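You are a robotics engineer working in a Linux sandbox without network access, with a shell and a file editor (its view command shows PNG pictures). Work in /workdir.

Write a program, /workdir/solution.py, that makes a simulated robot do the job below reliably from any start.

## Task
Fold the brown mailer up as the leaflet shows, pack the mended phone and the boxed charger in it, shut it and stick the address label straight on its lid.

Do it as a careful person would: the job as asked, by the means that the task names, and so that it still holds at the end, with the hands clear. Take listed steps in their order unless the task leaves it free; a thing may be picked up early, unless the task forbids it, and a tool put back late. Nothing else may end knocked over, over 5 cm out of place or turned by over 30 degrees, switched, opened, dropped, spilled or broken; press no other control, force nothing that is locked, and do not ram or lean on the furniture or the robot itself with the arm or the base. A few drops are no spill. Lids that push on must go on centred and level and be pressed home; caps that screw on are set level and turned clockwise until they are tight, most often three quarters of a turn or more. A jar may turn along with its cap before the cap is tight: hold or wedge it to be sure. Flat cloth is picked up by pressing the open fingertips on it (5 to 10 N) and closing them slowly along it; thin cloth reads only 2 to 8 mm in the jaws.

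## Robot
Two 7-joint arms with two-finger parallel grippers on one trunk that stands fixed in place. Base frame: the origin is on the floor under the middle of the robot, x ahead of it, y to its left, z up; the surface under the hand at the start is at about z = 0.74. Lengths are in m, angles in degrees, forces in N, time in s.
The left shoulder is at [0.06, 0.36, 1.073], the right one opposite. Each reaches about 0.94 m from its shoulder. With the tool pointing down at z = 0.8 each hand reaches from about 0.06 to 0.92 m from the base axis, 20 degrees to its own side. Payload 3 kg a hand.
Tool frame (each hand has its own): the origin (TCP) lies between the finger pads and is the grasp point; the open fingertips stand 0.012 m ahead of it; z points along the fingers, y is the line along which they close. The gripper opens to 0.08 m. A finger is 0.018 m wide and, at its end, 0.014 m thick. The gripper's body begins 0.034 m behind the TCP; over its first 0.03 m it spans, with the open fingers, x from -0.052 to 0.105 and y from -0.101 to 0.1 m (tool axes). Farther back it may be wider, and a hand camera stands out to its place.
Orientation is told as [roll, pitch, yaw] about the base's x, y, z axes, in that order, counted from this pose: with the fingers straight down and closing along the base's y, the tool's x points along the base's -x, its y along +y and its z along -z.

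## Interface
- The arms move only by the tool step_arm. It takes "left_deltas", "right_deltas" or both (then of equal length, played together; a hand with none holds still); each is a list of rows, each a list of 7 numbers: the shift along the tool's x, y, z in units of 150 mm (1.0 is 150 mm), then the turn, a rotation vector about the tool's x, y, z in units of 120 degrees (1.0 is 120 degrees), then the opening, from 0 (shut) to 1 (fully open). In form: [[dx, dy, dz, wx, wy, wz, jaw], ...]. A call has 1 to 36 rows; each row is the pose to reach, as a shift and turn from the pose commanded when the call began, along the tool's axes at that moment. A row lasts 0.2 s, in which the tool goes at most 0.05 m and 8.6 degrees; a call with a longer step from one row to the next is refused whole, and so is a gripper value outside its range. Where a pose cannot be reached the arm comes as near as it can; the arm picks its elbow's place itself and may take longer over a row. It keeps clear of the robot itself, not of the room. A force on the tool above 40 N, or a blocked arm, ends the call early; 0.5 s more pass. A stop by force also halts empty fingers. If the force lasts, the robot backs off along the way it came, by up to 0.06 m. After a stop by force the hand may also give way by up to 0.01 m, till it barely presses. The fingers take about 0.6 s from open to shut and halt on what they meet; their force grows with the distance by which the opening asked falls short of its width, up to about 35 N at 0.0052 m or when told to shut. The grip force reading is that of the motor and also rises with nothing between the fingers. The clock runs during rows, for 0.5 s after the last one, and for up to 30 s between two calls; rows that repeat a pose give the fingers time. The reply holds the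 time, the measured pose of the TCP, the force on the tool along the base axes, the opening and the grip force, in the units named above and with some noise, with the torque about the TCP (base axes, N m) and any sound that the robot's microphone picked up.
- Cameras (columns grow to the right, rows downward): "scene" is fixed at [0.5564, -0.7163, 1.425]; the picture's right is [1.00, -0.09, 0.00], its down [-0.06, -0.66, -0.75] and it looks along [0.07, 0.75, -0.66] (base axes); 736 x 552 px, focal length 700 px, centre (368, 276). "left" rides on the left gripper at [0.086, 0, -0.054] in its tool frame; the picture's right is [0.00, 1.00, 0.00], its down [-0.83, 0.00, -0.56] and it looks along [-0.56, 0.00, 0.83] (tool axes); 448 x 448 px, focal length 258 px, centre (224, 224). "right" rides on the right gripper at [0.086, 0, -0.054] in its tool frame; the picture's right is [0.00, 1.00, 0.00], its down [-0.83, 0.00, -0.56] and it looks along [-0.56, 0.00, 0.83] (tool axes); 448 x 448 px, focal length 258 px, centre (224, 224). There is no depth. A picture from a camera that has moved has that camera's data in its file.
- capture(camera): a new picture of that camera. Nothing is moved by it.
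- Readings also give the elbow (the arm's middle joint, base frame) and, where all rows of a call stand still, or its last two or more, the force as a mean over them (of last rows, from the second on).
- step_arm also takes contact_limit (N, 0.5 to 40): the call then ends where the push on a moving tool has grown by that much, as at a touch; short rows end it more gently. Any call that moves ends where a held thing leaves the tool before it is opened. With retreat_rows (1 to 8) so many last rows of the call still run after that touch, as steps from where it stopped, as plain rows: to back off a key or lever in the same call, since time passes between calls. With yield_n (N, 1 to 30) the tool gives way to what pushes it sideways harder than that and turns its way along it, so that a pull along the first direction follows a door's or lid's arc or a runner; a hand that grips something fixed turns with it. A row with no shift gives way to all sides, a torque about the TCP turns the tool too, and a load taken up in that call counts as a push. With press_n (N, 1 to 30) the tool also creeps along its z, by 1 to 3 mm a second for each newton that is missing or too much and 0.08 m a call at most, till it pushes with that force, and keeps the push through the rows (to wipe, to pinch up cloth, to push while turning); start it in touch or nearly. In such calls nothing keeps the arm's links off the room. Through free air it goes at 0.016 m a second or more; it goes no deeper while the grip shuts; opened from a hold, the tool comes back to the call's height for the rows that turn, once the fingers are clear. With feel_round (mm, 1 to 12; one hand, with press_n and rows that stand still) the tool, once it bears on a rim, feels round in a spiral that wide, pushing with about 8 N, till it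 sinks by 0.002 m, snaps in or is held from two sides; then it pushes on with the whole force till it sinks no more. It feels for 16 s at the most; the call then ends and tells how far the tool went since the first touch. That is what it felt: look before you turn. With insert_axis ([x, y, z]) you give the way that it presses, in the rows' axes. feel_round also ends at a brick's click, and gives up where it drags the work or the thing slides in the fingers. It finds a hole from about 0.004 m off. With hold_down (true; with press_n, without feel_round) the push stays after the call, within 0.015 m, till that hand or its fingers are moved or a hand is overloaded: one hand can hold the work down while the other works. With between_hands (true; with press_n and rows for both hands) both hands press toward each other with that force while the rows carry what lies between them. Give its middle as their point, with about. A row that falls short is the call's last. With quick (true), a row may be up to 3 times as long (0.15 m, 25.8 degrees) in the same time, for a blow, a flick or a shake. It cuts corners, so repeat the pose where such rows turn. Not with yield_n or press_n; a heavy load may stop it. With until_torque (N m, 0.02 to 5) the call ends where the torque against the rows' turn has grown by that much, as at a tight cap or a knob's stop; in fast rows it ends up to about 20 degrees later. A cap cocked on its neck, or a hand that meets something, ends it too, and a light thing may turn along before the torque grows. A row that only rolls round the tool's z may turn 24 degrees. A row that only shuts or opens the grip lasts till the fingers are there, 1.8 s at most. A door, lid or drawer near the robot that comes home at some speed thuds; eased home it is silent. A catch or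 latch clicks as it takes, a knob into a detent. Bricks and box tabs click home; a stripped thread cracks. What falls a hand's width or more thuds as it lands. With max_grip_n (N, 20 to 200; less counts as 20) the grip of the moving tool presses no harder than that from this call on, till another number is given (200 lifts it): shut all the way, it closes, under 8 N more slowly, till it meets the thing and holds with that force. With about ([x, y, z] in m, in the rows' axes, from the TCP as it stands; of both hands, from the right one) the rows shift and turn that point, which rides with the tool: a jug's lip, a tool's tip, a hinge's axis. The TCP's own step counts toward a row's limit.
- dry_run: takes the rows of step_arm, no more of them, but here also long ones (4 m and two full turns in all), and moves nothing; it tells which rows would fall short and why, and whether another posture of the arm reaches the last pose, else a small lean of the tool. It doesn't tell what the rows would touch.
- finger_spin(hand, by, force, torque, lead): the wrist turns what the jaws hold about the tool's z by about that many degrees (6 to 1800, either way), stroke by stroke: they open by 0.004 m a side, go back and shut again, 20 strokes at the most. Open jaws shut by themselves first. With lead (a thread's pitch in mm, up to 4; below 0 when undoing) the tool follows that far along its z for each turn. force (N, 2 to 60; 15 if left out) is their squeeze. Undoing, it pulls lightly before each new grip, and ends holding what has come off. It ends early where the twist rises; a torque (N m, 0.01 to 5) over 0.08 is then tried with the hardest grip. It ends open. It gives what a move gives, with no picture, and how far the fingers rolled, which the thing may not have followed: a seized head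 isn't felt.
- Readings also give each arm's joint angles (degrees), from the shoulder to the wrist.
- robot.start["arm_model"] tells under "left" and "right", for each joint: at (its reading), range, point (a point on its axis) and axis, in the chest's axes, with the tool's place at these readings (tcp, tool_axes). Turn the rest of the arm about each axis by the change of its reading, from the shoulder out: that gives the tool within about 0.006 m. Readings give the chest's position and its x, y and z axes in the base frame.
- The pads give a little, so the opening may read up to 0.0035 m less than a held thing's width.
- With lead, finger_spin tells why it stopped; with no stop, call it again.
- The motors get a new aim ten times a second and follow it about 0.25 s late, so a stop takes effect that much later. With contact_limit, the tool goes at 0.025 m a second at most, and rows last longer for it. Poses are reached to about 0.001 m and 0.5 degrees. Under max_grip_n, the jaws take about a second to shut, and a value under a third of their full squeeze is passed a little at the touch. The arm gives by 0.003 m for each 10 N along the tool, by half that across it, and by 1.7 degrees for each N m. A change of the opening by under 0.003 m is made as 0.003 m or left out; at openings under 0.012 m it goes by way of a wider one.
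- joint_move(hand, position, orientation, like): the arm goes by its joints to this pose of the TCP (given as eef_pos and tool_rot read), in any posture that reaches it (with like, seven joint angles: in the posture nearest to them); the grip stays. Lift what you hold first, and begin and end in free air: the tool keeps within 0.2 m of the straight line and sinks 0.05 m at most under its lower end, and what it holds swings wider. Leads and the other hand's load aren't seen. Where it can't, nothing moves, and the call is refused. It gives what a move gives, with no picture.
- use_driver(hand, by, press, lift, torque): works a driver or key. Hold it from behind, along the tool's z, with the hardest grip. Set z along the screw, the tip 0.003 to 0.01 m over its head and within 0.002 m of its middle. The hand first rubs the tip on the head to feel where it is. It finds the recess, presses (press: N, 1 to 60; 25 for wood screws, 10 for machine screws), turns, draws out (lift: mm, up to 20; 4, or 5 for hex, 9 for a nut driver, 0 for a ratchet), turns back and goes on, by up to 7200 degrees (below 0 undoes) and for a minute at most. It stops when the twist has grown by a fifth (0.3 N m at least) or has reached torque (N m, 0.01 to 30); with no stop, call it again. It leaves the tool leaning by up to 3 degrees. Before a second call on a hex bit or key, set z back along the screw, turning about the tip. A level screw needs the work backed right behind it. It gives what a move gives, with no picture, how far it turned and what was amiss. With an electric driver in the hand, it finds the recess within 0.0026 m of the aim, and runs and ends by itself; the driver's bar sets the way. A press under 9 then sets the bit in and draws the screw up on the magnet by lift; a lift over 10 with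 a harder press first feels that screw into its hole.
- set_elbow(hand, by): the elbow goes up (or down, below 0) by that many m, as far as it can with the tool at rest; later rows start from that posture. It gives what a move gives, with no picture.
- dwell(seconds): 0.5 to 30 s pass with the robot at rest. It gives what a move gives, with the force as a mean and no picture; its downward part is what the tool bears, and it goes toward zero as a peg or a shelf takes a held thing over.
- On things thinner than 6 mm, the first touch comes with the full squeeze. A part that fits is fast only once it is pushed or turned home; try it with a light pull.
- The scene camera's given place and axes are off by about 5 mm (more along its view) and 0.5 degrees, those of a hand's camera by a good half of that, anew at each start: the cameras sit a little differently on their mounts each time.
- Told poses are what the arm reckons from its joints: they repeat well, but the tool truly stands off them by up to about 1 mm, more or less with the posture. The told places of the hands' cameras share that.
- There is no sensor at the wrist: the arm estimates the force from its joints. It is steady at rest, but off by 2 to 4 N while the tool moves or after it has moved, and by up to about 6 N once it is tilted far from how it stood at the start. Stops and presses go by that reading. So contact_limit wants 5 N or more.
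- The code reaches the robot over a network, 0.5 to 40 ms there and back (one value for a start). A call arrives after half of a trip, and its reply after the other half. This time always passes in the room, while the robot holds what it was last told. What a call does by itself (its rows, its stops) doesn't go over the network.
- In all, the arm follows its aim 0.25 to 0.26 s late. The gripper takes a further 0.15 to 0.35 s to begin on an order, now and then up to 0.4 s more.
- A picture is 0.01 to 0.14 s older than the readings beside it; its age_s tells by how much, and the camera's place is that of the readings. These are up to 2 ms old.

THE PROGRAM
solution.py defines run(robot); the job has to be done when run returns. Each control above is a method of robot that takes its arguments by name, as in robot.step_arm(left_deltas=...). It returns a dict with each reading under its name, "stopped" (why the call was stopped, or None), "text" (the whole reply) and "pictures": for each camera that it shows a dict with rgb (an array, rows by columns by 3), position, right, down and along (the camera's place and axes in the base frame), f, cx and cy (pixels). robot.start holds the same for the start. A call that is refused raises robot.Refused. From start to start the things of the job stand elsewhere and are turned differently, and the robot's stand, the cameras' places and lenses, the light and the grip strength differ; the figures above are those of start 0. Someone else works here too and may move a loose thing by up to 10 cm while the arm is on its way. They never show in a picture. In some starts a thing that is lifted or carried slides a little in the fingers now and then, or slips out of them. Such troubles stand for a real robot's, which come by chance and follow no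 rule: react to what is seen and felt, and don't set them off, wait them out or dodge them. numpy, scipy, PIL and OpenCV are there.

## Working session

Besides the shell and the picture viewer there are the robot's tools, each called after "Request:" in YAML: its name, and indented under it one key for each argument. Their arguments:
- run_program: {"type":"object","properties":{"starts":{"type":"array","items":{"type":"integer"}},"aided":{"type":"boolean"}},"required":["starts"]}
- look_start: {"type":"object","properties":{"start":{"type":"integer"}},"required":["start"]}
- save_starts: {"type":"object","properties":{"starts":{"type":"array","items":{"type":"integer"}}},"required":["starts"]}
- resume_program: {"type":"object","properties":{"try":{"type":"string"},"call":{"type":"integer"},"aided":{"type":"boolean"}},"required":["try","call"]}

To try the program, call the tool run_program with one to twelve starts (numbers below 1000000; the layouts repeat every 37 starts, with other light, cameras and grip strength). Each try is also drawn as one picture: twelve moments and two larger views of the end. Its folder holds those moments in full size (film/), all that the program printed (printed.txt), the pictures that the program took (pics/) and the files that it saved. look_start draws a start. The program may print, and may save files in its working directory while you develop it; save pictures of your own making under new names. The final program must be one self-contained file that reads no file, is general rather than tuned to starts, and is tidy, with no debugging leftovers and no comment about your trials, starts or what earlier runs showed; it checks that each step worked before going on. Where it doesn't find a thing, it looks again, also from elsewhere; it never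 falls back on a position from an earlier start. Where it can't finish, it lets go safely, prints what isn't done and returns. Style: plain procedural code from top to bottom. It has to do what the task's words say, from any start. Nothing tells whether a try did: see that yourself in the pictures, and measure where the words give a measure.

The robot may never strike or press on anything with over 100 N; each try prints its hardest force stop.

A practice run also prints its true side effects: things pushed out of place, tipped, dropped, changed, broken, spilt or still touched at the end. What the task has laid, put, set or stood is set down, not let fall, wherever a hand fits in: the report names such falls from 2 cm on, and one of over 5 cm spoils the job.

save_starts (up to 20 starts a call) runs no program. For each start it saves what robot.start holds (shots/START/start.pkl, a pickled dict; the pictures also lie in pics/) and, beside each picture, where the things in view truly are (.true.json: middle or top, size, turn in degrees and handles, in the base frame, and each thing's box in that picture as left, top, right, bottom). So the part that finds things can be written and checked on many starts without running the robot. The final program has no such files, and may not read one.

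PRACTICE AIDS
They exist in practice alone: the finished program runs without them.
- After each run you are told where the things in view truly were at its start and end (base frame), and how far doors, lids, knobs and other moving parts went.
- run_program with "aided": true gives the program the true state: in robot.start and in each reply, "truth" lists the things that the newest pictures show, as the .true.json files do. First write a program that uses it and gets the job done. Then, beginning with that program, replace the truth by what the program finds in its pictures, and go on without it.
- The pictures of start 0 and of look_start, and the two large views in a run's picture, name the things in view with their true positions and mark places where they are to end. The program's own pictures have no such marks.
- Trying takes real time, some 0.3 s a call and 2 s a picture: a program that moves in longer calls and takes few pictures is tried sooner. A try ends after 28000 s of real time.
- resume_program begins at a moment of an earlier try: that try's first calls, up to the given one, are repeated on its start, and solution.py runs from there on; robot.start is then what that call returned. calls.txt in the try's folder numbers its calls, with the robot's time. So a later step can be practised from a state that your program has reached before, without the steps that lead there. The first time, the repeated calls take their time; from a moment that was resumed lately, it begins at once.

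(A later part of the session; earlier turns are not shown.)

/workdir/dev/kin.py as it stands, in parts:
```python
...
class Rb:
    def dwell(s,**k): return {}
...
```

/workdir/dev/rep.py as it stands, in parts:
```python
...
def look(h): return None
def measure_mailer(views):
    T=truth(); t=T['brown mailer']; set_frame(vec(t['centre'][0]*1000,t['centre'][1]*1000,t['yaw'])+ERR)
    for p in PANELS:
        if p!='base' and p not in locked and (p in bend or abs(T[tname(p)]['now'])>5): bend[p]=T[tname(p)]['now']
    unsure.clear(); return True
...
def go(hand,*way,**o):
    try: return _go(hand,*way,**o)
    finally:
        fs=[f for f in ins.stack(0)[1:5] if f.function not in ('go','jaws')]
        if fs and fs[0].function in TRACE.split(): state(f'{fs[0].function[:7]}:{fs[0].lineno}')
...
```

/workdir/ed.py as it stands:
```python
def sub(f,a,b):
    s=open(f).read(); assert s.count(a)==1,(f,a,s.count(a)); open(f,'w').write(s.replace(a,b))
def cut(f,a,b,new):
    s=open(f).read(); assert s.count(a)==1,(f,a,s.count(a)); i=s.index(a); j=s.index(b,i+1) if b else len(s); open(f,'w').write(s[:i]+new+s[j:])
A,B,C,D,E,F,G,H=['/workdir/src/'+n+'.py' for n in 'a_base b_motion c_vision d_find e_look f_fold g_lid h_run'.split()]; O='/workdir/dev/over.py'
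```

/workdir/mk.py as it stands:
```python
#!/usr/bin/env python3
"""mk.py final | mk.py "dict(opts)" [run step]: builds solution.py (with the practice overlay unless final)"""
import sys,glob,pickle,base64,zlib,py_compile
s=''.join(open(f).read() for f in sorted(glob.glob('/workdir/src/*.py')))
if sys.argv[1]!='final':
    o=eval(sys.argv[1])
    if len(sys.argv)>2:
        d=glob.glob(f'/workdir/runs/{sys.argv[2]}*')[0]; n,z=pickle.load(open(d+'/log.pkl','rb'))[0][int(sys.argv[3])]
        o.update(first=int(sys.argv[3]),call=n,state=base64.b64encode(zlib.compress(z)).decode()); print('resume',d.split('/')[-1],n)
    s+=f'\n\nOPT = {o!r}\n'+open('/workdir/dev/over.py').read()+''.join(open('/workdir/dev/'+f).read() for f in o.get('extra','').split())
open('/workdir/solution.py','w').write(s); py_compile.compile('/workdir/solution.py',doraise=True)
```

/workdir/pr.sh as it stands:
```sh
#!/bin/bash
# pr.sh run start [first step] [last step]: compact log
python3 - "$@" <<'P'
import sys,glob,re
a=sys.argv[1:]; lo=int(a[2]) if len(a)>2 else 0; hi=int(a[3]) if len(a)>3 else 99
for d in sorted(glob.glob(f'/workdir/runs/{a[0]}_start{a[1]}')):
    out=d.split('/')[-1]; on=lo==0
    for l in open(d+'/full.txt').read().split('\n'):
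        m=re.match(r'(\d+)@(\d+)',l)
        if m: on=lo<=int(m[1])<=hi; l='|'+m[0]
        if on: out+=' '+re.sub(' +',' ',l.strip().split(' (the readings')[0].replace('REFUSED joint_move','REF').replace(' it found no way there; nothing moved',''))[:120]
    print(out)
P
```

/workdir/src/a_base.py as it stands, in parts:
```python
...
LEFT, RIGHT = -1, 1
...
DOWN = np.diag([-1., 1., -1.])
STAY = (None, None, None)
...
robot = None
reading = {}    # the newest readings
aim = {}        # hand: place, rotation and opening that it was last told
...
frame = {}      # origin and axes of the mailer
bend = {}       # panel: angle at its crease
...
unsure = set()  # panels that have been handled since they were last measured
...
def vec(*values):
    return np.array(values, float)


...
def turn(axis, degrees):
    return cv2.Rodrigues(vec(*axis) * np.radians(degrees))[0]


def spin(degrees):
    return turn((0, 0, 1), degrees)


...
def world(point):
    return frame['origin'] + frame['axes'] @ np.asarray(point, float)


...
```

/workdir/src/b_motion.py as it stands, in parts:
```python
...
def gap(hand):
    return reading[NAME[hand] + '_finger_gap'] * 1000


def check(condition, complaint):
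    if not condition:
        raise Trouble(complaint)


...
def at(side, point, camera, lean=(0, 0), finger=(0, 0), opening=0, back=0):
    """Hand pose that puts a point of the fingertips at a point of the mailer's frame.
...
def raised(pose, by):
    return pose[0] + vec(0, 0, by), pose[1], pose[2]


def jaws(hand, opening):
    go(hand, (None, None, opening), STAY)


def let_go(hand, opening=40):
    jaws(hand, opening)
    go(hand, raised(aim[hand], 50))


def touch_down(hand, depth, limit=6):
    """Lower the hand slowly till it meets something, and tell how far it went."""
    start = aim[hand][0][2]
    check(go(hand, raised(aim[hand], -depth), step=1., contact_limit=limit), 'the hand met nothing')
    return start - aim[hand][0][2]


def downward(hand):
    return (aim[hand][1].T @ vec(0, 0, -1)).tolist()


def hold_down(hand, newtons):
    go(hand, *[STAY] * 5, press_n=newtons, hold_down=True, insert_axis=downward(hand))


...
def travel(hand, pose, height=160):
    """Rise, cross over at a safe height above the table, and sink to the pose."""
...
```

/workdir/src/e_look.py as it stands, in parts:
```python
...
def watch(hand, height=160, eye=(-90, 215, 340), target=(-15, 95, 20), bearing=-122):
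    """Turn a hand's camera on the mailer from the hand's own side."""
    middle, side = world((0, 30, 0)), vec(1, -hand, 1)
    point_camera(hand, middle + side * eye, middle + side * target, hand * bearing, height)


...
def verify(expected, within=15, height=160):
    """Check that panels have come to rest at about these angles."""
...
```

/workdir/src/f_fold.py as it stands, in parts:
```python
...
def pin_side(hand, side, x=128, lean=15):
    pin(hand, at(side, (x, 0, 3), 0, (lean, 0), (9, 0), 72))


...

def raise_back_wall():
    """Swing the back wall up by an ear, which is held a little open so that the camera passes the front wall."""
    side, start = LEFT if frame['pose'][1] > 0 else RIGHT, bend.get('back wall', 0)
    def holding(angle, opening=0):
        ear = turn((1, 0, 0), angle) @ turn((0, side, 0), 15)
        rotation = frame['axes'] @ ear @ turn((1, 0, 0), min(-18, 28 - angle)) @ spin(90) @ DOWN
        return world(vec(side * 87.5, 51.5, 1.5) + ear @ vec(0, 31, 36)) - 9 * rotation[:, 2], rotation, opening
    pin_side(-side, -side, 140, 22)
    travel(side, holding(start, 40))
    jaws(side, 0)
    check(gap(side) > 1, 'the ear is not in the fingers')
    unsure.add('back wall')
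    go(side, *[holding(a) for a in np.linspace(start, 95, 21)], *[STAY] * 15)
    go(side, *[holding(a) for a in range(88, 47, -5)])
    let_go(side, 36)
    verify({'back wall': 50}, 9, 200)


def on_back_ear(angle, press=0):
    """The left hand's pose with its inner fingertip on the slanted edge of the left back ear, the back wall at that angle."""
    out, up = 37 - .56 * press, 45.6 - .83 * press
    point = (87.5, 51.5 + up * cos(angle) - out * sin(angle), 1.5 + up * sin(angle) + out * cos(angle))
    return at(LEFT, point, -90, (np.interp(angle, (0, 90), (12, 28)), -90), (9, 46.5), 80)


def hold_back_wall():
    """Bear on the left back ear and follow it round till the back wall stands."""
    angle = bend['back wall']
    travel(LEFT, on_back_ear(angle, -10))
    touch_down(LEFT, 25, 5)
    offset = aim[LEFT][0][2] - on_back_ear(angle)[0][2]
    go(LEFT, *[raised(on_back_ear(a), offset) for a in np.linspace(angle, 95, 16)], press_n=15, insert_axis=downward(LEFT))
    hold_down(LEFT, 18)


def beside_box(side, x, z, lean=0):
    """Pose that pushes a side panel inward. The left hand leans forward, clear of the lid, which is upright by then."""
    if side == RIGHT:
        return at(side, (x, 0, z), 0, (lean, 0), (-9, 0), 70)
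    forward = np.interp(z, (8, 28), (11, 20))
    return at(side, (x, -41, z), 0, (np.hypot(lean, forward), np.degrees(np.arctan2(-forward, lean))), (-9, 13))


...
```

```bash
cd /workdir && python3 - <<'E'
from ed import *
cut(F,'def raise_back_wall','def beside_box','''def on_back_ear(side, angle, above=0):
    """A hand's pose with its inner fingertip on the slanted edge of a back ear, the back wall at that angle."""
    point = vec(87.5, 51.5, 1.5 + above) + turn((1, 0, 0), angle) @ vec(0, 45.6, 37)
    return at(side, point, -90, (np.interp(angle, (0, 90), (12, 28)), -90), (9, 46.5), 80)


def bear_on_back_ear(side, angle):
    travel(side, on_back_ear(side, angle, 14))
    touch_down(side, 28, 5)


def swing_back_wall(side, start, end, newtons):
    """Lead the back wall round by the friction of the fingertip that bears on its ear."""
    above = aim[side][0][2] - on_back_ear(side, start)[0][2]
    go(side, *[on_back_ear(side, a, above) for a in np.linspace(start, end, 16)], press_n=newtons, hold_down=True, insert_axis=downward(side))


def raise_back_wall():
    """Lift the back wall by one ear, till the other hand can bear on the other ear and bring the wall upright."""
    side, start = LEFT if frame['pose'][1] > 0 else RIGHT, bend.get('back wall', 0)
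    def holding(angle, opening=0):
        rotation = frame['axes'] @ turn((1, 0, 0), min(angle - 18, 18)) @ spin(90) @ DOWN
        return world(vec(side * 87.5, 51.5, 1.5) + turn((1, 0, 0), angle) @ vec(0, 31, 36)) - 9 * rotation[:, 2], rotation, opening
    pin_side(-side, -side, 140, 22)
    travel(side, holding(start, 40))
    jaws(side, 0)
    check(gap(side) > 1, 'the ear is not in the fingers')
    unsure.add('back wall')
    go(side, *[holding(a) for a in np.linspace(start, 58, 14)], STAY)
    bear_on_back_ear(-side, 52)
    hold_down(-side, 10)
    let_go(side, 24)
    swing_back_wall(-side, 52, 97, 15)
    hold_down(-side, 18)
    reading.update(robot.dwell(seconds=10))
    swing_back_wall(-side, 95, 50, 8)
    go(-side, raised(aim[-side], 25), step=5)
    verify({'back wall': 50}, 10, 200)


''')
sub(F,'''        hold_back_wall()
''','''        bear_on_back_ear(LEFT, bend['back wall'])
        swing_back_wall(LEFT, bend['back wall'], 95, 15)
        hold_down(LEFT, 18)
''')
E
python3 dev/rep.py "
TRACE='raise_back_wall swing_back_wall bear_on_back_ear touch_down hold_down let_go'; SHOW='bwa rbea lbea fwa'
begin(angles=EARS); attempt(raise_back_wall); state('end'); robot.sheet()
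"
```

```text
touch_d:81 fwa=87 bwa=-0 lbea=90 rbea=90 d=-0,-0,0 t0 L[0,-0,0] R[0,0,0] | L.pad+/lowa=4 L.pad-/lowa=4
hold_do:90 fwa=87 bwa=0 lbea=90 rbea=90 d=-0,-0,0 t0 L[5,0,22] R[0,0,0] | L.pad+/lowa=11 L.pad-/lowa=11
raise_b:170 fwa=87 bwa=0 lbea=90 rbea=90 d=-0,-0,0 t0 L[2,0,22] R[-0,-0,0] | L.pad+/lowa=11 L.pad-/lowa=11 R.pad+/rbea=23 R.pad-/rbea=22
raise_b:173 fwa=87 bwa=46 lbea=90 rbea=90 d=-1,-5,-2 t0 L[-2,-2,22] R[4,4,5] | L.pad+/lowa=13 L.pad-/lowa=13 R.pad+/rbea=22 R.pad-/rbea=24
touch_d:81 fwa=87 bwa=44 lbea=90 rbea=90 d=-0,-9,-0 t0 L[-0,0,0] R[0,2,3] | L.pad+/lowa=10 L.pad-/lbea=5 L.pad-/lowa=9 R.pad+/rbea=22 R.pad-/rbea=23
hold_do:90 fwa=87 bwa=44 lbea=90 rbea=90 d=-0,-9,-0 t0 L[-0,2,10] R[-0,1,2] | L.pad-/lbea=10 R.pad+/rbea=21 R.pad-/rbea=21
let_go:74 fwa=87 bwa=43 lbea=90 rbea=90 d=-0,-9,-0 t0 L[-0,4,10] R[0,0,-0] | L.pad-/lbea=11 R.pad+/rbea=15 R.pad-/rbea=15
let_go:75 fwa=87 bwa=43 lbea=90 rbea=90 d=-0,-9,-0 t0 L[-0,4,10] R[0,-0,0] | L.pad-/lbea=11
swing_b:159 fwa=87 bwa=86 lbea=88 rbea=90 d=2,-5,2 t0 L[-0,-1,16] R[-0,-1,1] | L.pad-/lbea=25 R.sensor/tfl=1
hold_do:90 fwa=87 bwa=86 lbea=88 rbea=90 d=2,-5,3 t0 L[-0,-3,18] R[-0,-1,0] | L.pad-/lbea=17 R.sensor/tfl=1
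swing_b:159 fwa=87 bwa=42 lbea=92 rbea=90 d=3,-3,3 t5 L[-0,1,8] R[-0,0,0] | L.pad-/lbea=20
raise_b:181 fwa=87 bwa=45 lbea=90 rbea=90 d=3,-3,3 t0 L[-0,-0,0] R[0,-0,-0] | L.pad-/lbea=7
end fwa=87 bwa=45 lbea=90 rbea=90 d=0,0,0 t0 L[-0,0,0] R[0,-0,0] | 
```

```bash
cd /workdir && python3 - <<'E'
from ed import *
cut(F,"    def holding(angle, opening=0):\n        rotation = frame['axes'] @ turn((1, 0, 0), min(","    swing_back_wall(-side, 52",'''    def holding(angle, opening=0):
        return at(side, vec(87.5, 51.5, 1.5) + turn((1, 0, 0), angle) @ vec(0, 35, 33), 90, (angle - 18, -90), opening=opening)
    pin_side(-side, -side, 140, 22)
    travel(side, holding(start, 40))
    jaws(side, 0)
    check(gap(side) > 1, 'the ear is not in the fingers')
    unsure.add('back wall')
    go(side, *[holding(a) for a in np.linspace(start, 49, 12)], STAY)
    bear_on_back_ear(-side, 47)
    hold_down(-side, 10)
    let_go(side, 24)
    watch(side)
''')
sub(F,"swing_back_wall(-side, 52, 97, 15)","swing_back_wall(-side, 47, 97, 15)")
E
python3 dev/rep.py "
TRACE='raise_back_wall swing_back_wall bear_on_back_ear touch_down hold_down let_go'; SHOW='bwa rbea lbea fwa'
begin(angles=EARS); attempt(raise_back_wall); state('end'); robot.sheet()
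TRACE='raise_back_wall swing_back_wall'
for mu in (.5,.7):
  begin(angles=EARS,mu_f=mu); attempt(raise_back_wall); state('end')
"; grep -n "mu_f" dev/sim.py | head
```

```text
touch_d:81 fwa=87 bwa=-0 lbea=90 rbea=90 d=-0,-0,0 t0 L[0,-0,0] R[0,0,0] | L.pad+/lowa=4 L.pad-/lowa=4
hold_do:90 fwa=87 bwa=0 lbea=90 rbea=90 d=-0,-0,0 t0 L[5,0,22] R[0,0,0] | L.pad+/lowa=11 L.pad-/lowa=11
raise_b:169 fwa=87 bwa=0 lbea=90 rbea=90 d=-0,-0,0 t0 L[2,0,22] R[-0,-0,0] | L.pad+/lowa=11 L.pad-/lowa=11 R.pad+/rbea=22 R.pad-/rbea=23
raise_b:172 fwa=87 bwa=47 lbea=90 rbea=90 d=-0,-1,-0 t0 L[1,-1,22] R[2,2,1] | L.pad+/lowa=11 L.pad-/lowa=11 R.pad+/rbea=23 R.pad-/rbea=23
touch_d:81 fwa=87 bwa=34 lbea=90 rbea=90 d=0,-13,0 t0 L[-0,0,0] R[0,0,0] | L.pad+/lowa=9 L.pad-/lbea=5 L.pad-/lowa=9 R.pad+/rbea=23 R.pad-/rbea=22
hold_do:90 fwa=87 bwa=34 lbea=90 rbea=90 d=0,-13,0 t0 L[-0,4,10] R[1,0,-0] | L.pad-/lbea=11 R.pad+/rbea=22 R.pad-/rbea=22
let_go:74 fwa=87 bwa=34 lbea=90 rbea=90 d=0,-13,0 t0 L[-0,5,10] R[-0,-0,0] | L.pad-/lbea=11 R.pad+/rbea=15 R.pad-/rbea=15
let_go:75 fwa=87 bwa=34 lbea=90 rbea=90 d=0,-13,0 t0 L[-0,5,10] R[0,-0,0] | L.pad-/lbea=11
swing_b:159 fwa=87 bwa=85 lbea=90 rbea=90 d=0,-13,0 t0 L[-0,-8,16] R[-0,-0,-0] | L.pad-/lbea=18
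hold_do:90 fwa=87 bwa=86 lbea=90 rbea=90 d=0,-13,0 t0 L[-0,-4,18] R[0,0,0] | L.pad-/lbea=18
swing_b:159 fwa=87 bwa=41 lbea=91 rbea=90 d=0,-13,0 t6 L[-0,2,8] R[-0,-0,-0] | L.pad-/lbea=21
raise_b:181 fwa=87 bwa=44 lbea=90 rbea=90 d=0,-13,0 t0 L[-0,-0,0] R[-0,-0,-0] | L.pad-/lbea=8
end fwa=87 bwa=44 lbea=90 rbea=90 d=0,0,0 t0 L[-0,0,0] R[-0,0,-0] | 
raise_b:169 fwa=87 bwa=0 lbea=90 rbea=90 d=-0,-0,0 t0 L[2,0,22] R[-0,-0,0] | L.pad+/lowa=11 L.pad-/lowa=11 R.pad+/rbea=22 R.pad-/rbea=23
raise_b:172 fwa=87 bwa=47 lbea=90 rbea=90 d=-0,-1,-0 t0 L[1,-1,22] R[2,2,1] | L.pad+/lowa=11 L.pad-/lowa=11 R.pad+/rbea=23 R.pad-/rbea=23
swing_b:159 fwa=87 bwa=84 lbea=90 rbea=90 d=0,-14,0 t0 L[-0,-8,16] R[-0,-0,-0] | L.pad+/lowa=9 L.pad-/lbea=18 L.pad-/lowa=9 R.pad+/rbea=22 R.pad-/rbea=22
swing_b:159 fwa=87 bwa=41 lbea=90 rbea=90 d=0,-13,0 t6 L[-0,2,8] R[-0,-0,-0] | L.pad-/lbea=29
raise_b:181 fwa=87 bwa=44 lbea=90 rbea=90 d=0,-14,0 t0 L[-0,-0,0] R[-0,-0,-0] | L.pad-/lbea=8
end fwa=87 bwa=44 lbea=90 rbea=90 d=0,0,0 t0 L[-0,0,0] R[-0,0,-0] | 
raise_b:169 fwa=87 bwa=0 lbea=90 rbea=90 d=-0,-0,0 t0 L[2,0,22] R[-0,-0,0] | L.pad+/lowa=11 L.pad-/lowa=11 R.pad+/rbea=22 R.pad-/rbea=23
raise_b:172 fwa=87 bwa=47 lbea=90 rbea=90 d=-0,-1,-0 t0 L[1,-1,22] R[2,2,1] | L.pad+/lowa=11 L.pad-/lowa=11 R.pad+/rbea=23 R.pad-/rbea=23
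swing_b:159 fwa=87 bwa=85 lbea=90 rbea=90 d=0,-12,0 t0 L[-0,-6,16] R[-0,-0,-0] | L.pad+/lowa=9 L.pad-/lbea=19 L.pad-/lowa=9 R.pad+/rbea=23 R.pad-/rbea=22
swing_b:159 fwa=87 bwa=42 lbea=91 rbea=90 d=0,-11,-0 t6 L[-0,2,8] R[0,0,0] | L.pad-/lbea=19
raise_b:181 fwa=87 bwa=45 lbea=90 rbea=90 d=0,-11,-0 t0 L[-0,-0,0] R[-0,-0,-0] | L.pad-/lbea=8
end fwa=87 bwa=45 lbea=90 rbea=90 d=0,0,0 t0 L[-0,0,0] R[-0,0,-0] | 
28:def build(mu_t, mu_c, mu_f):
50:            w += ''.join(geom(f'{h[0].upper()}.{k}{"+" if s > 0 else "-"}', [(x, s * y, z) for x, y, z in v], extra=e + f'friction="{mu_f}"') for k, v in FING.items()) + '</body>'
61:    def __init__(s, state=None, at=(.52, -.06, -90), mu_t=.6, mu_c=.55, mu_f=.6, angles=None, lock=None):
62:        s.m = m = build(mu_t, mu_c, mu_f); s.d = d = mujoco.MjData(m); s.sim = True
```

```bash
cd /workdir && python3 - <<'E'
from ed import *
sub(F,'''    watch(side)
    swing_back_wall(-side, 47, 97, 15)
''','''    watch(side)
    bend['back wall'] = 45
    check(measure_mailer([look(side)]), 'the mailer is not seen')
    swing_back_wall(-side, bend['back wall'], 97, 15)
''')
sub(F,"swing_back_wall(-side, 95, 50, 8)","swing_back_wall(-side, 95, 56, 8)")
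E
python3 dev/rep.py "
TRACE='raise_back_wall swing_back_wall'; SHOW='bwa rbea lbea fwa'
begin(angles=EARS); attempt(raise_back_wall); state('end'); robot.sheet()
"; for s in 2 7 11 19; do ./pr.sh 060 $s 8 10 | cut -c1-300; done;  for s in 0 28; do ./pr.sh 059 $s 8 10 | cut -c1-300; done
```

```text
raise_b:169 fwa=87 bwa=0 lbea=90 rbea=90 d=-0,-0,0 t0 L[2,0,22] R[-0,-0,0] | L.pad+/lowa=11 L.pad-/lowa=11 R.pad+/rbea=22 R.pad-/rbea=23
raise_b:172 fwa=87 bwa=47 lbea=90 rbea=90 d=-0,-1,-0 t0 L[1,-1,22] R[2,2,1] | L.pad+/lowa=11 L.pad-/lowa=11 R.pad+/rbea=23 R.pad-/rbea=23
swing_b:159 fwa=87 bwa=91 lbea=90 rbea=90 d=0,-0,0 t0 L[-0,-2,15] R[-0,-0,-0] | L.pad+/lowa=9 L.pad-/lbea=17 L.pad-/lowa=9 R.pad+/rbea=23 R.pad-/rbea=22 base/lbea=4 base/rbea=4
swing_b:159 fwa=87 bwa=50 lbea=90 rbea=90 d=-0,2,-1 t0 L[-0,-1,8] R[-0,-0,-0] | L.pad-/lbea=20 base/lbea=4 base/rbea=4
raise_b:183 fwa=87 bwa=48 lbea=90 rbea=90 d=-0,2,-1 t0 L[-0,-0,0] R[0,0,0] | L.pad-/lbea=8
end fwa=87 bwa=48 lbea=90 rbea=90 d=0,0,0 t0 L[-0,0,0] R[-0,0,0] | 
060_start2 |8@181 v lfea=94 |9@201 v rbea=74(89) Could not raise the back wall: back wall rests at 38 degrees v rbea=74(89) c bwa=38 rbea=74(89) v rbea=74(89) |10@247 c rbea=74(89) v rbea=74(89) rwto=12 riwa=92
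060_start7 |8@181 c ERR[-0.8 1.3 0.1] v lfea=94 |9@201 c ERR[-0.8 1.6 0.1] v ERR[-0.8 1.4 0.4] lbea=74(91) Could not raise the back wall: back wall rests at 36 degrees v ERR[-1. 1.5 0.4] lbea=74(91) c ERR[0.4 2. 0.8] bwa=36 lbea=74(91) v lbea=75(91) Could not raise the back wall: back wall rests at 
060_start11 |8@185 c ERR[-0.4 -1.4 0.2] v lfea=94 |9@205 v rbea=75(90) Could not raise the back wall: back wall rests at 32 degrees v rbea=75(90) c bwa=32 v ERR[-0.4 -1.5 -0.3] rbea=74(90) Could not raise the back wall: back wall rests at 38 degrees v ERR[-0.9 -1.7 -0.3] rbea=74(90) c bwa=38 v rbea=
060_start19 |8@168 c ERR[2. 1.2 0.5] v ERR[ 0.8 1.7 -0.4] lfea=94 |9@188 c ERR[ 0.8 2.4 -0.5] v ERR[0.5 1.6 0.1] rbea=76(90) Could not raise the back wall: back wall rests at 37 degrees v rbea=76(90) c ERR[0.7 1.8 0.1] bwa=36 rbea=76(90) v ERR[0.6 1.5 0.3] rbea=77(90) Could not raise the back wall: 
059_start0 |8@178 v lfea=93 |9@198 v ERR[-3.6 0.3 0.3] tilt25 Could not raise the back wall: back wall rests at 24 degrees v ERR[-3.7 0.3 0.3] tilt25 c bwa=24 Could not raise the back wall: back wall rests at 31 degrees c bwa=31 |10@270 v rwto=12 riwa=92
059_start28 |8@191 v lfea=94 |9@211 v ERR[-4.3 0.5 -0.2] tilt25 Could not raise the back wall: back wall rests at 24 degrees v ERR[-4.3 0.6 -0.2] tilt25 c ERR[-0.8 -1.4 0.5] bwa=24 v ERR[-0.8 -1.3 0.5] Could not raise the back wall: back wall rests at 32 degrees c ERR[-0.8 -1.7 0.5] bwa=32 |10@283 c
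```

```bash
cd /workdir; ./mk.py "dict(strict=3)"
```

```text
(no output)
```

Request:
run_program:
  starts: [2,7,11,19,28]
  aided: true

```text
start 2: the program ran to its end; ended at 507 s after 290 calls; force stops 0; side effects: parcel right back ear is still touched; picture: runs/061_start2/film.png
truly, at the start (base frame, m): brown mailer middle [0.515, -0.114, 0.741], turned -87.0 degrees; mended phone middle [0.464, 0.164, 0.748], turned -140.0 degrees; brown mailer inside top [0.519, -0.114, 0.743], turned -87.0 degrees; boxed charger middle [0.675, 0.098, 0.749], turned -34.0 degrees; address label middle [0.684, -0.37, 0.815], turned -94.0 degrees; brown mailer right inner wall middle [0.524, -0.298, 0.741], turned to -0.0 degrees (shut 90.0, open 0.0); brown mailer right wall top middle [0.522, -0.266, 0.741], turned to -0.0 degrees (shut 90.0, open 0.0); brown mailer right outer wall middle [0.521, -0.234, 0.741], turned to -0.0 degrees (shut 90.0, open 0.0); label feeder middle [0.729, -0.374, 0.777], turned -94.0 degrees; brown mailer right back ear middle [0.599, -0.22, 0.741], turned to 0.0 degrees (shut 90.0, open 0.0); keypad middle [0.615, 0.37, 0.756], turned -90.0 degrees; brown mailer right front ear middle [0.441, -0.228, 0.741], turned to -0.0 degrees (shut 90.0, open 0.0); brown mailer right lid wing middle [0.68, -0.207, 0.741], turned to 0.0 degrees (shut 90.0, open 0.0); brown mailer left lid wing middle [0.67, -0.006, 0.741], turned to 0.0 degrees (shut 90.0, open 0.0); brown mailer left inner wall middle [0.507, 0.07, 0.741], turned to -0.0 degrees (shut 90.0, open 0.0); brown mailer left back ear middle [0.589, -0.001, 0.741], turned to 0.0 degrees (shut 90.0, open 0.0)
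truly, at the end (base frame, m): brown mailer middle [0.458, -0.089, 0.742], turned -71.0 degrees; mended phone middle [0.546, 0.27, 0.748], turned -120.0 degrees; brown mailer inside top [0.462, -0.087, 0.743], turned -71.0 degrees; boxed charger middle [0.672, 0.278, 0.749], turned -30.0 degrees; address label middle [0.684, -0.37, 0.815], turned -94.0 degrees; brown mailer right back ear middle [0.538, -0.154, 0.778], turned to 89.9 degrees (shut 90.0, open 0.0); brown mailer left back ear middle [0.48, 0.029, 0.773], turned to 44.0 degrees (shut 90.0, open 0.0); brown mailer left lid wing middle [0.544, 0.048, 0.821], turned to 0.6 degrees (shut 90.0, open 0.0); brown mailer right outer wall middle [0.497, -0.202, 0.742], turned to 0.2 degrees (shut 90.0, open 0.0); brown mailer right front ear middle [0.455, -0.18, 0.771], turned to 93.9 degrees (shut 90.0, open 0.0); brown mailer right lid wing middle [0.61, -0.143, 0.821], turned to 0.7 degrees (shut 90.0, open 0.0); brown mailer left outer wall middle [0.419, 0.025, 0.742], turned to 0.0 degrees (shut 90.0, open 0.0); brown mailer left wall top middle [0.408, 0.055, 0.742], turned to 1.2 degrees (shut 90.0, open 0.0); brown mailer left inner wall middle [0.398, 0.085, 0.743], turned to 0.5 degrees (shut 90.0, open 0.0); brown mailer right wall top middle [0.508, -0.233, 0.742], turned to 0.5 degrees (shut 90.0, open 0.0); brown mailer back wall middle [0.526, -0.065, 0.763], turned to 46.3 degrees (shut 90.0, open 0.0)
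truly, parts that move: brown mailer right inner wall turns from 90 (shut) to 0 (open) degrees: -0 at the start, -0 to -0 on the way, -0 at the end; brown mailer right wall top turns from 90 (shut) to 0 (open) degrees: -0 at the start, -0 to 0.7 on the way, 0.5 at the end; brown mailer right outer wall turns from 90 (shut) to 0 (open) degrees: -0 at the start, -0.1 to 1.7 on the way, 0.2 at the end; brown mailer right back ear turns from 90 (shut) to 0 (open) degrees: 0 at the start, 0 to 172 on the way, 89.9 at the end; brown mailer right front ear turns from 90 (shut) to 0 (open) degrees: -0 at the start, -78.8 to 172 on the way, 93.9 at the end; brown mailer right lid wing turns from 90 (shut) to 0 (open) degrees: 0 at the start, 0 to 0.8 on the way, 0.7 at the end; brown mailer left lid wing turns from 90 (shut) to 0 (open) degrees: 0 at the start, 0 to 0.6 on the way, 0.6 at the end; brown mailer left inner wall turns from 90 (shut) to 0 (open) degrees: -0 at the start, -0.7 to 0.5 on the way, 0.5 at the end
[9@235] Could not raise the back wall: the mailer is not seen
[9@262] Could not raise the back wall: the hand met nothing
[9@287] Could not raise the back wall: the hand met nothing
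[9@288]    T rbea=90 lbea=44 rfea=94 bwa=46
[9@290] Not done: raise the back wall
[9@290] real 797 s

start 7: the program ran to its end; ended at 443 s after 258 calls; force stops 0; side effects: none; picture: runs/061_start7/film.png
truly, at the start (base frame, m): brown mailer middle [0.705, 0.112, 0.741], turned 114.0 degrees; mended phone middle [0.573, 0.376, 0.748], turned 95.0 degrees; brown mailer inside top [0.701, 0.111, 0.743], turned 114.0 degrees; boxed charger middle [0.523, 0.278, 0.749], turned 163.0 degrees; address label middle [0.763, -0.244, 0.815], turned -61.0 degrees; brown mailer left lid wing middle [0.6, -0.044, 0.741], turned to 0.0 degrees (shut 90.0, open 0.0); brown mailer left back ear middle [0.677, -0.02, 0.741], turned to 0.0 degrees (shut 90.0, open 0.0); brown mailer tuck flap middle [0.49, 0.017, 0.741], turned to -0.0 degrees (shut 90.0, open 0.0); brown mailer lid middle [0.559, 0.048, 0.741], turned to -0.0 degrees (shut 90.0, open 0.0); brown mailer back wall middle [0.631, 0.08, 0.741], turned to -0.0 degrees (shut 90.0, open 0.0); label feeder middle [0.803, -0.222, 0.777], turned -61.0 degrees; brown mailer left wall top middle [0.767, -0.027, 0.741], turned to -0.0 degrees (shut 90.0, open 0.0); brown mailer left inner wall middle [0.779, -0.056, 0.741], turned to -0.0 degrees (shut 90.0, open 0.0); brown mailer left outer wall middle [0.753, 0.003, 0.741], turned to -0.0 degrees (shut 90.0, open 0.0); display module middle [0.56, 0.47, 0.754], turned 90.0 degrees; earpiece middle [0.635, 0.47, 0.754], turned -90.0 degrees
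truly, at the end (base frame, m): brown mailer middle [0.562, 0.136, 0.757], turned -129.0 degrees; mended phone middle [0.573, 0.376, 0.748], turned 95.0 degrees; brown mailer inside top [0.565, 0.133, 0.757], turned -129.0 degrees; boxed charger middle [0.682, 0.37, 0.749], turned 160.0 degrees; address label middle [0.763, -0.244, 0.815], turned -61.0 degrees; brown mailer left front ear middle [0.599, 0.216, 0.795], turned to 93.6 degrees (shut 90.0, open 0.0); brown mailer front wall middle [0.528, 0.163, 0.801], turned to 84.3 degrees (shut 90.0, open 0.0); brown mailer left wall top middle [0.658, 0.254, 0.757], turned to 0.7 degrees (shut 90.0, open 0.0); brown mailer left inner wall middle [0.678, 0.279, 0.758], turned to -0.0 degrees (shut 90.0, open 0.0); brown mailer left outer wall middle [0.638, 0.229, 0.757], turned to 0.0 degrees (shut 90.0, open 0.0); brown mailer left back ear middle [0.677, 0.156, 0.764], turned to 87.8 degrees (shut 90.0, open 0.0); display module middle [0.56, 0.47, 0.754], turned 90.0 degrees; earpiece middle [0.635, 0.47, 0.754], turned -90.0 degrees; brown mailer right front ear middle [0.491, 0.083, 0.795], turned to 93.5 degrees (shut 90.0, open 0.0); label feeder middle [0.803, -0.222, 0.777], turned -61.0 degrees; keypad middle [0.715, 0.47, 0.756], turned -90.0 degrees
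truly, parts that move: brown mailer left lid wing turns from 90 (shut) to 0 (open) degrees: 0 at the start, 0 to 0.9 on the way, 0.8 at the end; brown mailer left back ear turns from 90 (shut) to 0 (open) degrees: 0 at the start, 0 to 172 on the way, 87.8 at the end; brown mailer tuck flap turns from 90 (shut) to 0 (open) degrees: -0 at the start, -0 to -0 on the way, 0 at the end; brown mailer lid turns from 90 (shut) to 0 (open) degrees: -0 at the start, -0 to 0.7 on the way, 0.3 at the end; brown mailer back wall turns from 90 (shut) to 0 (open) degrees: -0 at the start, -0.1 to 44.9 on the way, 17.2 at the end; brown mailer left wall top turns from 90 (shut) to 0 (open) degrees: -0 at the start, -0 to 0.8 on the way, 0.7 at the end; brown mailer left inner wall turns from 90 (shut) to 0 (open) degrees: -0 at the start, -0 to -0 on the way, -0 at the end; brown mailer left outer wall turns from 90 (shut) to 0 (open) degrees: -0 at the start, -0.1 to 0.1 on the way, 0 at the end
[9@235] Could not raise the back wall: the mailer is not seen
[9@245] Could not raise the back wall: the mailer is not seen
[9@255] Could not raise the back wall: the mailer is not seen
[9@256]    T lfea=94 fwa=84 lbea=88 rfea=94
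[9@258] Not done: raise the back wall
[9@258] real 693 s

start 11: the program ran to its end; ended at 490 s after 278 calls; force stops 1, the hardest at 40 N; side effects: none; picture: runs/061_start11/film.png
truly, at the start (base frame, m): brown mailer middle [0.641, -0.198, 0.741], turned -113.0 degrees; mended phone middle [0.615, 0.157, 0.748], turned 120.0 degrees; brown mailer inside top [0.644, -0.199, 0.743], turned -113.0 degrees; boxed charger middle [0.805, 0.063, 0.749], turned -88.0 degrees; address label middle [0.761, -0.457, 0.815], turned -76.0 degrees; brown mailer right inner wall middle [0.568, -0.367, 0.741], turned to -0.0 degrees (shut 90.0, open 0.0); brown mailer right wall top middle [0.581, -0.338, 0.741], turned to -0.0 degrees (shut 90.0, open 0.0); brown mailer right outer wall middle [0.593, -0.308, 0.741], turned to -0.0 degrees (shut 90.0, open 0.0); brown mailer right front ear middle [0.525, -0.268, 0.741], turned to -0.0 degrees (shut 90.0, open 0.0); brown mailer right back ear middle [0.67, -0.33, 0.741], turned to 0.0 degrees (shut 90.0, open 0.0); brown mailer front wall middle [0.567, -0.166, 0.741], turned to 0.0 degrees (shut 90.0, open 0.0); brown mailer right lid wing middle [0.748, -0.353, 0.741], turned to 0.0 degrees (shut 90.0, open 0.0); brown mailer left front ear middle [0.611, -0.065, 0.741], turned to -0.0 degrees (shut 90.0, open 0.0); brown mailer back wall middle [0.715, -0.229, 0.741], turned to -0.0 degrees (shut 90.0, open 0.0); label feeder middle [0.804, -0.446, 0.777], turned -76.0 degrees; display module middle [0.61, 0.27, 0.754], turned 90.0 degrees
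truly, at the end (base frame, m): brown mailer middle [0.631, -0.086, 0.756], turned -74.0 degrees; mended phone middle [0.534, 0.192, 0.748], turned 0.0 degrees; brown mailer inside top [0.635, -0.084, 0.757], turned -74.0 degrees; boxed charger middle [0.793, 0.178, 0.749], turned -160.0 degrees; address label middle [0.761, -0.457, 0.815], turned -76.0 degrees; brown mailer right front ear middle [0.633, -0.174, 0.793], turned to 93.3 degrees (shut 90.0, open 0.0); display module middle [0.61, 0.27, 0.754], turned 90.0 degrees; main board middle [0.63, 0.365, 0.754], turned -90.0 degrees; brown mailer right inner wall middle [0.681, -0.262, 0.757], turned to -0.0 degrees (shut 90.0, open 0.0); earpiece middle [0.685, 0.27, 0.754], turned -90.0 degrees; brown mailer right wall top middle [0.672, -0.232, 0.757], turned to 0.6 degrees (shut 90.0, open 0.0); brown mailer front wall middle [0.588, -0.098, 0.799], turned to 84.8 degrees (shut 90.0, open 0.0); brown mailer right outer wall middle [0.663, -0.201, 0.756], turned to 0.3 degrees (shut 90.0, open 0.0); parts rest middle [0.71, 0.315, 0.746], turned -90.0 degrees; keypad middle [0.765, 0.27, 0.756], turned -90.0 degrees; brown mailer right back ear middle [0.729, -0.15, 0.764], turned to 87.7 degrees (shut 90.0, open 0.0)
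truly, parts that move: brown mailer right inner wall turns from 90 (shut) to 0 (open) degrees: -0 at the start, -0 to -0 on the way, -0 at the end; brown mailer right wall top turns from 90 (shut) to 0 (open) degrees: -0 at the start, -0 to 0.8 on the way, 0.6 at the end; brown mailer right outer wall turns from 90 (shut) to 0 (open) degrees: -0 at the start, -0.1 to 0.9 on the way, 0.3 at the end; brown mailer right front ear turns from 90 (shut) to 0 (open) degrees: -0 at the start, -78.8 to 172 on the way, 93.3 at the end; brown mailer right back ear turns from 90 (shut) to 0 (open) degrees: 0 at the start, 0 to 172 on the way, 87.7 at the end; brown mailer front wall turns from 90 (shut) to 0 (open) degrees: 0 at the start, 0 to 163.8 on the way, 84.8 at the end; brown mailer right lid wing turns from 90 (shut) to 0 (open) degrees: 0 at the start, 0 to 1 on the way, 0.9 at the end; brown mailer left front ear turns from 90 (shut) to 0 (open) degrees: -0 at the start, -78.8 to 172 on the way, 93.9 at the end
[0@20]   NOT FOUND charger [805.  63. -88.] 0.44
[5@139]   STOP@139 l tcp[-35,56,18] F[0,1,3] q[-13,71,49,86,-42,36,-48]
[5@139]   STOP@139 r tcp[30,-121,13] F[1,1,-1] q[-29,64,61,119,-78,53,-12]
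[5@142] Could not lift the front wall: stopped in row 4 (left hand): the force on the tool passed its limit at 40 N
[9@265] Could not raise the back wall: the mailer is not seen
[9@275] Could not raise the back wall: the mailer is not seen
[9@276]    T rfea=93 fwa=85 rbea=88
[9@278] Not done: raise the back wall
[9@278] real 702 s

start 19: the program ran to its end; ended at 478 s after 273 calls; force stops 0; side effects: parcel right back ear is still touched; picture: runs/061_start19/film.png
truly, at the start (base frame, m): brown mailer middle [0.419, -0.113, 0.741], turned -98.0 degrees; mended phone middle [0.437, 0.142, 0.748], turned -76.0 degrees; brown mailer inside top [0.423, -0.114, 0.743], turned -98.0 degrees; boxed charger middle [0.646, 0.107, 0.749], turned 30.0 degrees; address label middle [0.384, -0.476, 0.815], turned -97.0 degrees; brown mailer right inner wall middle [0.394, -0.296, 0.741], turned to -0.0 degrees (shut 90.0, open 0.0); label feeder middle [0.429, -0.482, 0.777], turned -97.0 degrees; brown mailer right wall top middle [0.398, -0.264, 0.741], turned to -0.0 degrees (shut 90.0, open 0.0); brown mailer right back ear middle [0.482, -0.233, 0.741], turned to 0.0 degrees (shut 90.0, open 0.0); brown mailer right outer wall middle [0.402, -0.232, 0.741], turned to -0.0 degrees (shut 90.0, open 0.0); brown mailer right lid wing middle [0.563, -0.235, 0.741], turned to 0.0 degrees (shut 90.0, open 0.0); brown mailer right front ear middle [0.325, -0.212, 0.741], turned to -0.0 degrees (shut 90.0, open 0.0); brown mailer back wall middle [0.499, -0.124, 0.741], turned to -0.0 degrees (shut 90.0, open 0.0); brown mailer lid middle [0.577, -0.135, 0.741], turned to -0.0 degrees (shut 90.0, open 0.0); brown mailer left inner wall middle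 [0.443, 0.069, 0.741], turned to 0.0 degrees (shut 90.0, open 0.0); brown mailer left back ear middle [0.512, -0.015, 0.741], turned to 0.0 degrees (shut 90.0, open 0.0)
truly, at the end (base frame, m): brown mailer middle [0.47, -0.134, 0.741], turned -60.0 degrees; mended phone middle [0.437, 0.174, 0.748], turned -80.0 degrees; brown mailer inside top [0.473, -0.132, 0.743], turned -60.0 degrees; boxed charger middle [0.646, 0.107, 0.749], turned 30.0 degrees; address label middle [0.384, -0.476, 0.815], turned -97.0 degrees; brown mailer right back ear middle [0.56, -0.183, 0.777], turned to 90.5 degrees (shut 90.0, open 0.0); brown mailer left back ear middle [0.469, -0.015, 0.772], turned to 43.8 degrees (shut 90.0, open 0.0); brown mailer left lid wing middle [0.528, 0.015, 0.821], turned to 1.1 degrees (shut 90.0, open 0.0); brown mailer right outer wall middle [0.529, -0.238, 0.742], turned to 0.1 degrees (shut 90.0, open 0.0); brown mailer right lid wing middle [0.628, -0.159, 0.821], turned to 0.5 degrees (shut 90.0, open 0.0); brown mailer right front ear middle [0.485, -0.225, 0.771], turned to 93.1 degrees (shut 90.0, open 0.0); brown mailer left outer wall middle [0.41, -0.03, 0.742], turned to 0.1 degrees (shut 90.0, open 0.0); brown mailer left wall top middle [0.394, -0.002, 0.742], turned to 1.2 degrees (shut 90.0, open 0.0); brown mailer back wall middle [0.531, -0.099, 0.763], turned to 47.2 degrees (shut 90.0, open 0.0); brown mailer right wall top middle [0.545, -0.266, 0.742], turned to 0.5 degrees (shut 90.0, open 0.0); brown mailer left inner wall middle [0.378, 0.025, 0.742], turned to -0.0 degrees (shut 90.0, open 0.0)
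truly, parts that move: brown mailer right inner wall turns from 90 (shut) to 0 (open) degrees: -0 at the start, -0 to -0 on the way, -0 at the end; brown mailer right wall top turns from 90 (shut) to 0 (open) degrees: -0 at the start, -0 to 0.7 on the way, 0.5 at the end; brown mailer right back ear turns from 90 (shut) to 0 (open) degrees: 0 at the start, 0 to 172 on the way, 90.5 at the end; brown mailer right outer wall turns from 90 (shut) to 0 (open) degrees: -0 at the start, -0.1 to 0.5 on the way, 0.1 at the end; brown mailer right lid wing turns from 90 (shut) to 0 (open) degrees: 0 at the start, 0 to 0.7 on the way, 0.5 at the end; brown mailer right front ear turns from 90 (shut) to 0 (open) degrees: -0 at the start, -78.8 to 172 on the way, 93.1 at the end; brown mailer back wall turns from 90 (shut) to 0 (open) degrees: -0 at the start, -0.2 to 47.8 on the way, 47.2 at the end; brown mailer lid turns from 90 (shut) to 0 (open) degrees: -0 at the start, -0.8 to 0.3 on the way, -0.8 at the end
[9@226] Could not raise the back wall: back wall rests at 18 degrees
[9@245] Could not raise the back wall: the hand met nothing
[9@270] Could not raise the back wall: the hand met nothing
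[9@271]    T rbea=90 lbea=44 rfea=93 bwa=47
[9@273] Not done: raise the back wall
[9@273] real 762 s

start 28: the program ran to its end; ended at 647 s after 389 calls; force stops 3, the hardest at 40 N; side effects: parcel left back ear is still touched; parcel right inner is still touched; parcel right roll is still touched; picture: runs/061_start28/film.png
truly, at the start (base frame, m): brown mailer middle [0.487, -0.043, 0.741], turned 145.0 degrees; mended phone middle [0.451, 0.185, 0.748], turned 45.0 degrees; brown mailer inside top [0.484, -0.046, 0.743], turned 145.0 degrees; boxed charger middle [0.723, 0.081, 0.749], turned -137.0 degrees; address label middle [0.436, -0.397, 0.815], turned -102.0 degrees; label feeder middle [0.48, -0.406, 0.777], turned -102.0 degrees; brown mailer left lid wing middle [0.476, -0.231, 0.741], turned to 0.0 degrees (shut 90.0, open 0.0); brown mailer right front ear middle [0.443, 0.085, 0.741], turned to -0.0 degrees (shut 90.0, open 0.0); brown mailer front wall middle [0.533, 0.023, 0.741], turned to 0.0 degrees (shut 90.0, open 0.0); earpiece middle [0.535, 0.32, 0.754], turned -90.0 degrees; brown mailer left back ear middle [0.531, -0.171, 0.741], turned to 0.0 degrees (shut 90.0, open 0.0); display module middle [0.46, 0.32, 0.754], turned 90.0 degrees; brown mailer right outer wall middle [0.389, 0.027, 0.741], turned to -0.0 degrees (shut 90.0, open 0.0); keypad middle [0.615, 0.32, 0.756], turned -90.0 degrees; brown mailer tuck flap middle [0.351, -0.234, 0.741], turned to -0.0 degrees (shut 90.0, open 0.0); brown mailer right wall top middle [0.362, 0.045, 0.741], turned to -0.0 degrees (shut 90.0, open 0.0)
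truly, at the end (base frame, m): brown mailer middle [0.537, 0.014, 0.741], turned -87.0 degrees; mended phone middle [0.75, 0.25, 0.748], turned 11.0 degrees; boxed charger middle [0.397, 0.24, 0.749], turned 170.0 degrees; address label middle [0.436, -0.397, 0.815], turned -102.0 degrees; brown mailer right outer wall middle [0.542, -0.077, 0.771], turned to 90.1 degrees (shut 90.0, open 0.0); brown mailer right inner wall middle [0.541, -0.067, 0.776], turned to 122.2 degrees (shut 90.0, open 0.0); brown mailer right front ear middle [0.512, -0.075, 0.77], turned to 89.6 degrees (shut 90.0, open 0.0); brown mailer right wall top middle [0.542, -0.074, 0.802], turned to 46.5 degrees (shut 90.0, open 0.0); brown mailer left back ear middle [0.564, 0.103, 0.771], turned to 87.7 degrees (shut 90.0, open 0.0); brown mailer left wall top middle [0.529, 0.166, 0.742], turned to 0.5 degrees (shut 90.0, open 0.0); brown mailer left outer wall middle [0.531, 0.133, 0.742], turned to 0.5 degrees (shut 90.0, open 0.0); brown mailer left lid wing middle [0.593, 0.117, 0.849], turned to 0.5 degrees (shut 90.0, open 0.0); brown mailer left front ear middle [0.503, 0.098, 0.77], turned to 93.9 degrees (shut 90.0, open 0.0); brown mailer left inner wall middle [0.527, 0.197, 0.743], turned to -0.0 degrees (shut 90.0, open 0.0); brown mailer front wall middle [0.485, 0.011, 0.77], turned to 88.7 degrees (shut 90.0, open 0.0); brown mailer back wall middle [0.591, 0.016, 0.771], turned to 84.7 degrees (shut 90.0, open 0.0)
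truly, parts that move: brown mailer left lid wing turns from 90 (shut) to 0 (open) degrees: 0 at the start, 0 to 0.6 on the way, 0.5 at the end; brown mailer right front ear turns from 90 (shut) to 0 (open) degrees: -0 at the start, -78.8 to 172 on the way, 89.6 at the end; brown mailer front wall turns from 90 (shut) to 0 (open) degrees: 0 at the start, 0 to 163.5 on the way, 88.7 at the end; brown mailer left back ear turns from 90 (shut) to 0 (open) degrees: 0 at the start, 0 to 172 on the way, 87.7 at the end; brown mailer right outer wall turns from 90 (shut) to 0 (open) degrees: -0 at the start, -0.3 to 90.6 on the way, 90.1 at the end; brown mailer tuck flap turns from 90 (shut) to 0 (open) degrees: -0 at the start, -0 to -0 on the way, 0 at the end; brown mailer right wall top turns from 90 (shut) to 0 (open) degrees: -0 at the start, -0 to 58.6 on the way, 46.5 at the end; brown mailer lid turns from 90 (shut) to 0 (open) degrees: -0 at the start, -0.9 to 0.1 on the way, -0.7 at the end
[9@224]   STOP@224 l tcp[-87,44,60] F[1,-2,-3] q[-29,48,54,125,-109,42,-74]
[9@224]   STOP@224 r tcp[137,-0,18] F[1,-0,0] q[-49,71,61,125,-77,36,-29]
[9@227] Could not raise the back wall: stopped in row 2 (right hand): the force on the tool passed its limit at 40 N
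[9@250]   STOP@250 l tcp[-88,44,60] F[0,-0,-2] q[-29,48,55,126,-110,42,-73]
[9@250]   STOP@250 r tcp[136,4,18] F[-0,1,1] q[-48,71,61,125,-76,36,-30]
[9@253] Could not raise the back wall: stopped in row 2 (right hand): the force on the tool passed its limit at 40 N
[12@378]   STOP@378 l tcp[-133,16,62] F[1,-1,-3] q[-45,52,64,134,-114,47,104]
[12@378]   STOP@378 r tcp[89,-11,33] F[1,3,0] q[-30,59,60,119,-72,51,72]
[12@383]   STOP@383 l tcp[-133,16,62] F[1,-0,2] q[-45,52,64,134,-114,47,104]
[12@383]   STOP@383 r tcp[89,-10,31] F[-2,1,2] q[-29,59,60,119,-72,51,72]
[12@386] Could not lock the right side: stopped in row 3 (right hand): the force on the tool passed its limit at 40 N
[12@387]    T rowa=90 riwa=122 rfea=90 rwto=46 lbea=88 lfea=94 fwa=89 bwa=85
[12@389] Not done: lock the right side
[12@389] real 992 s
```

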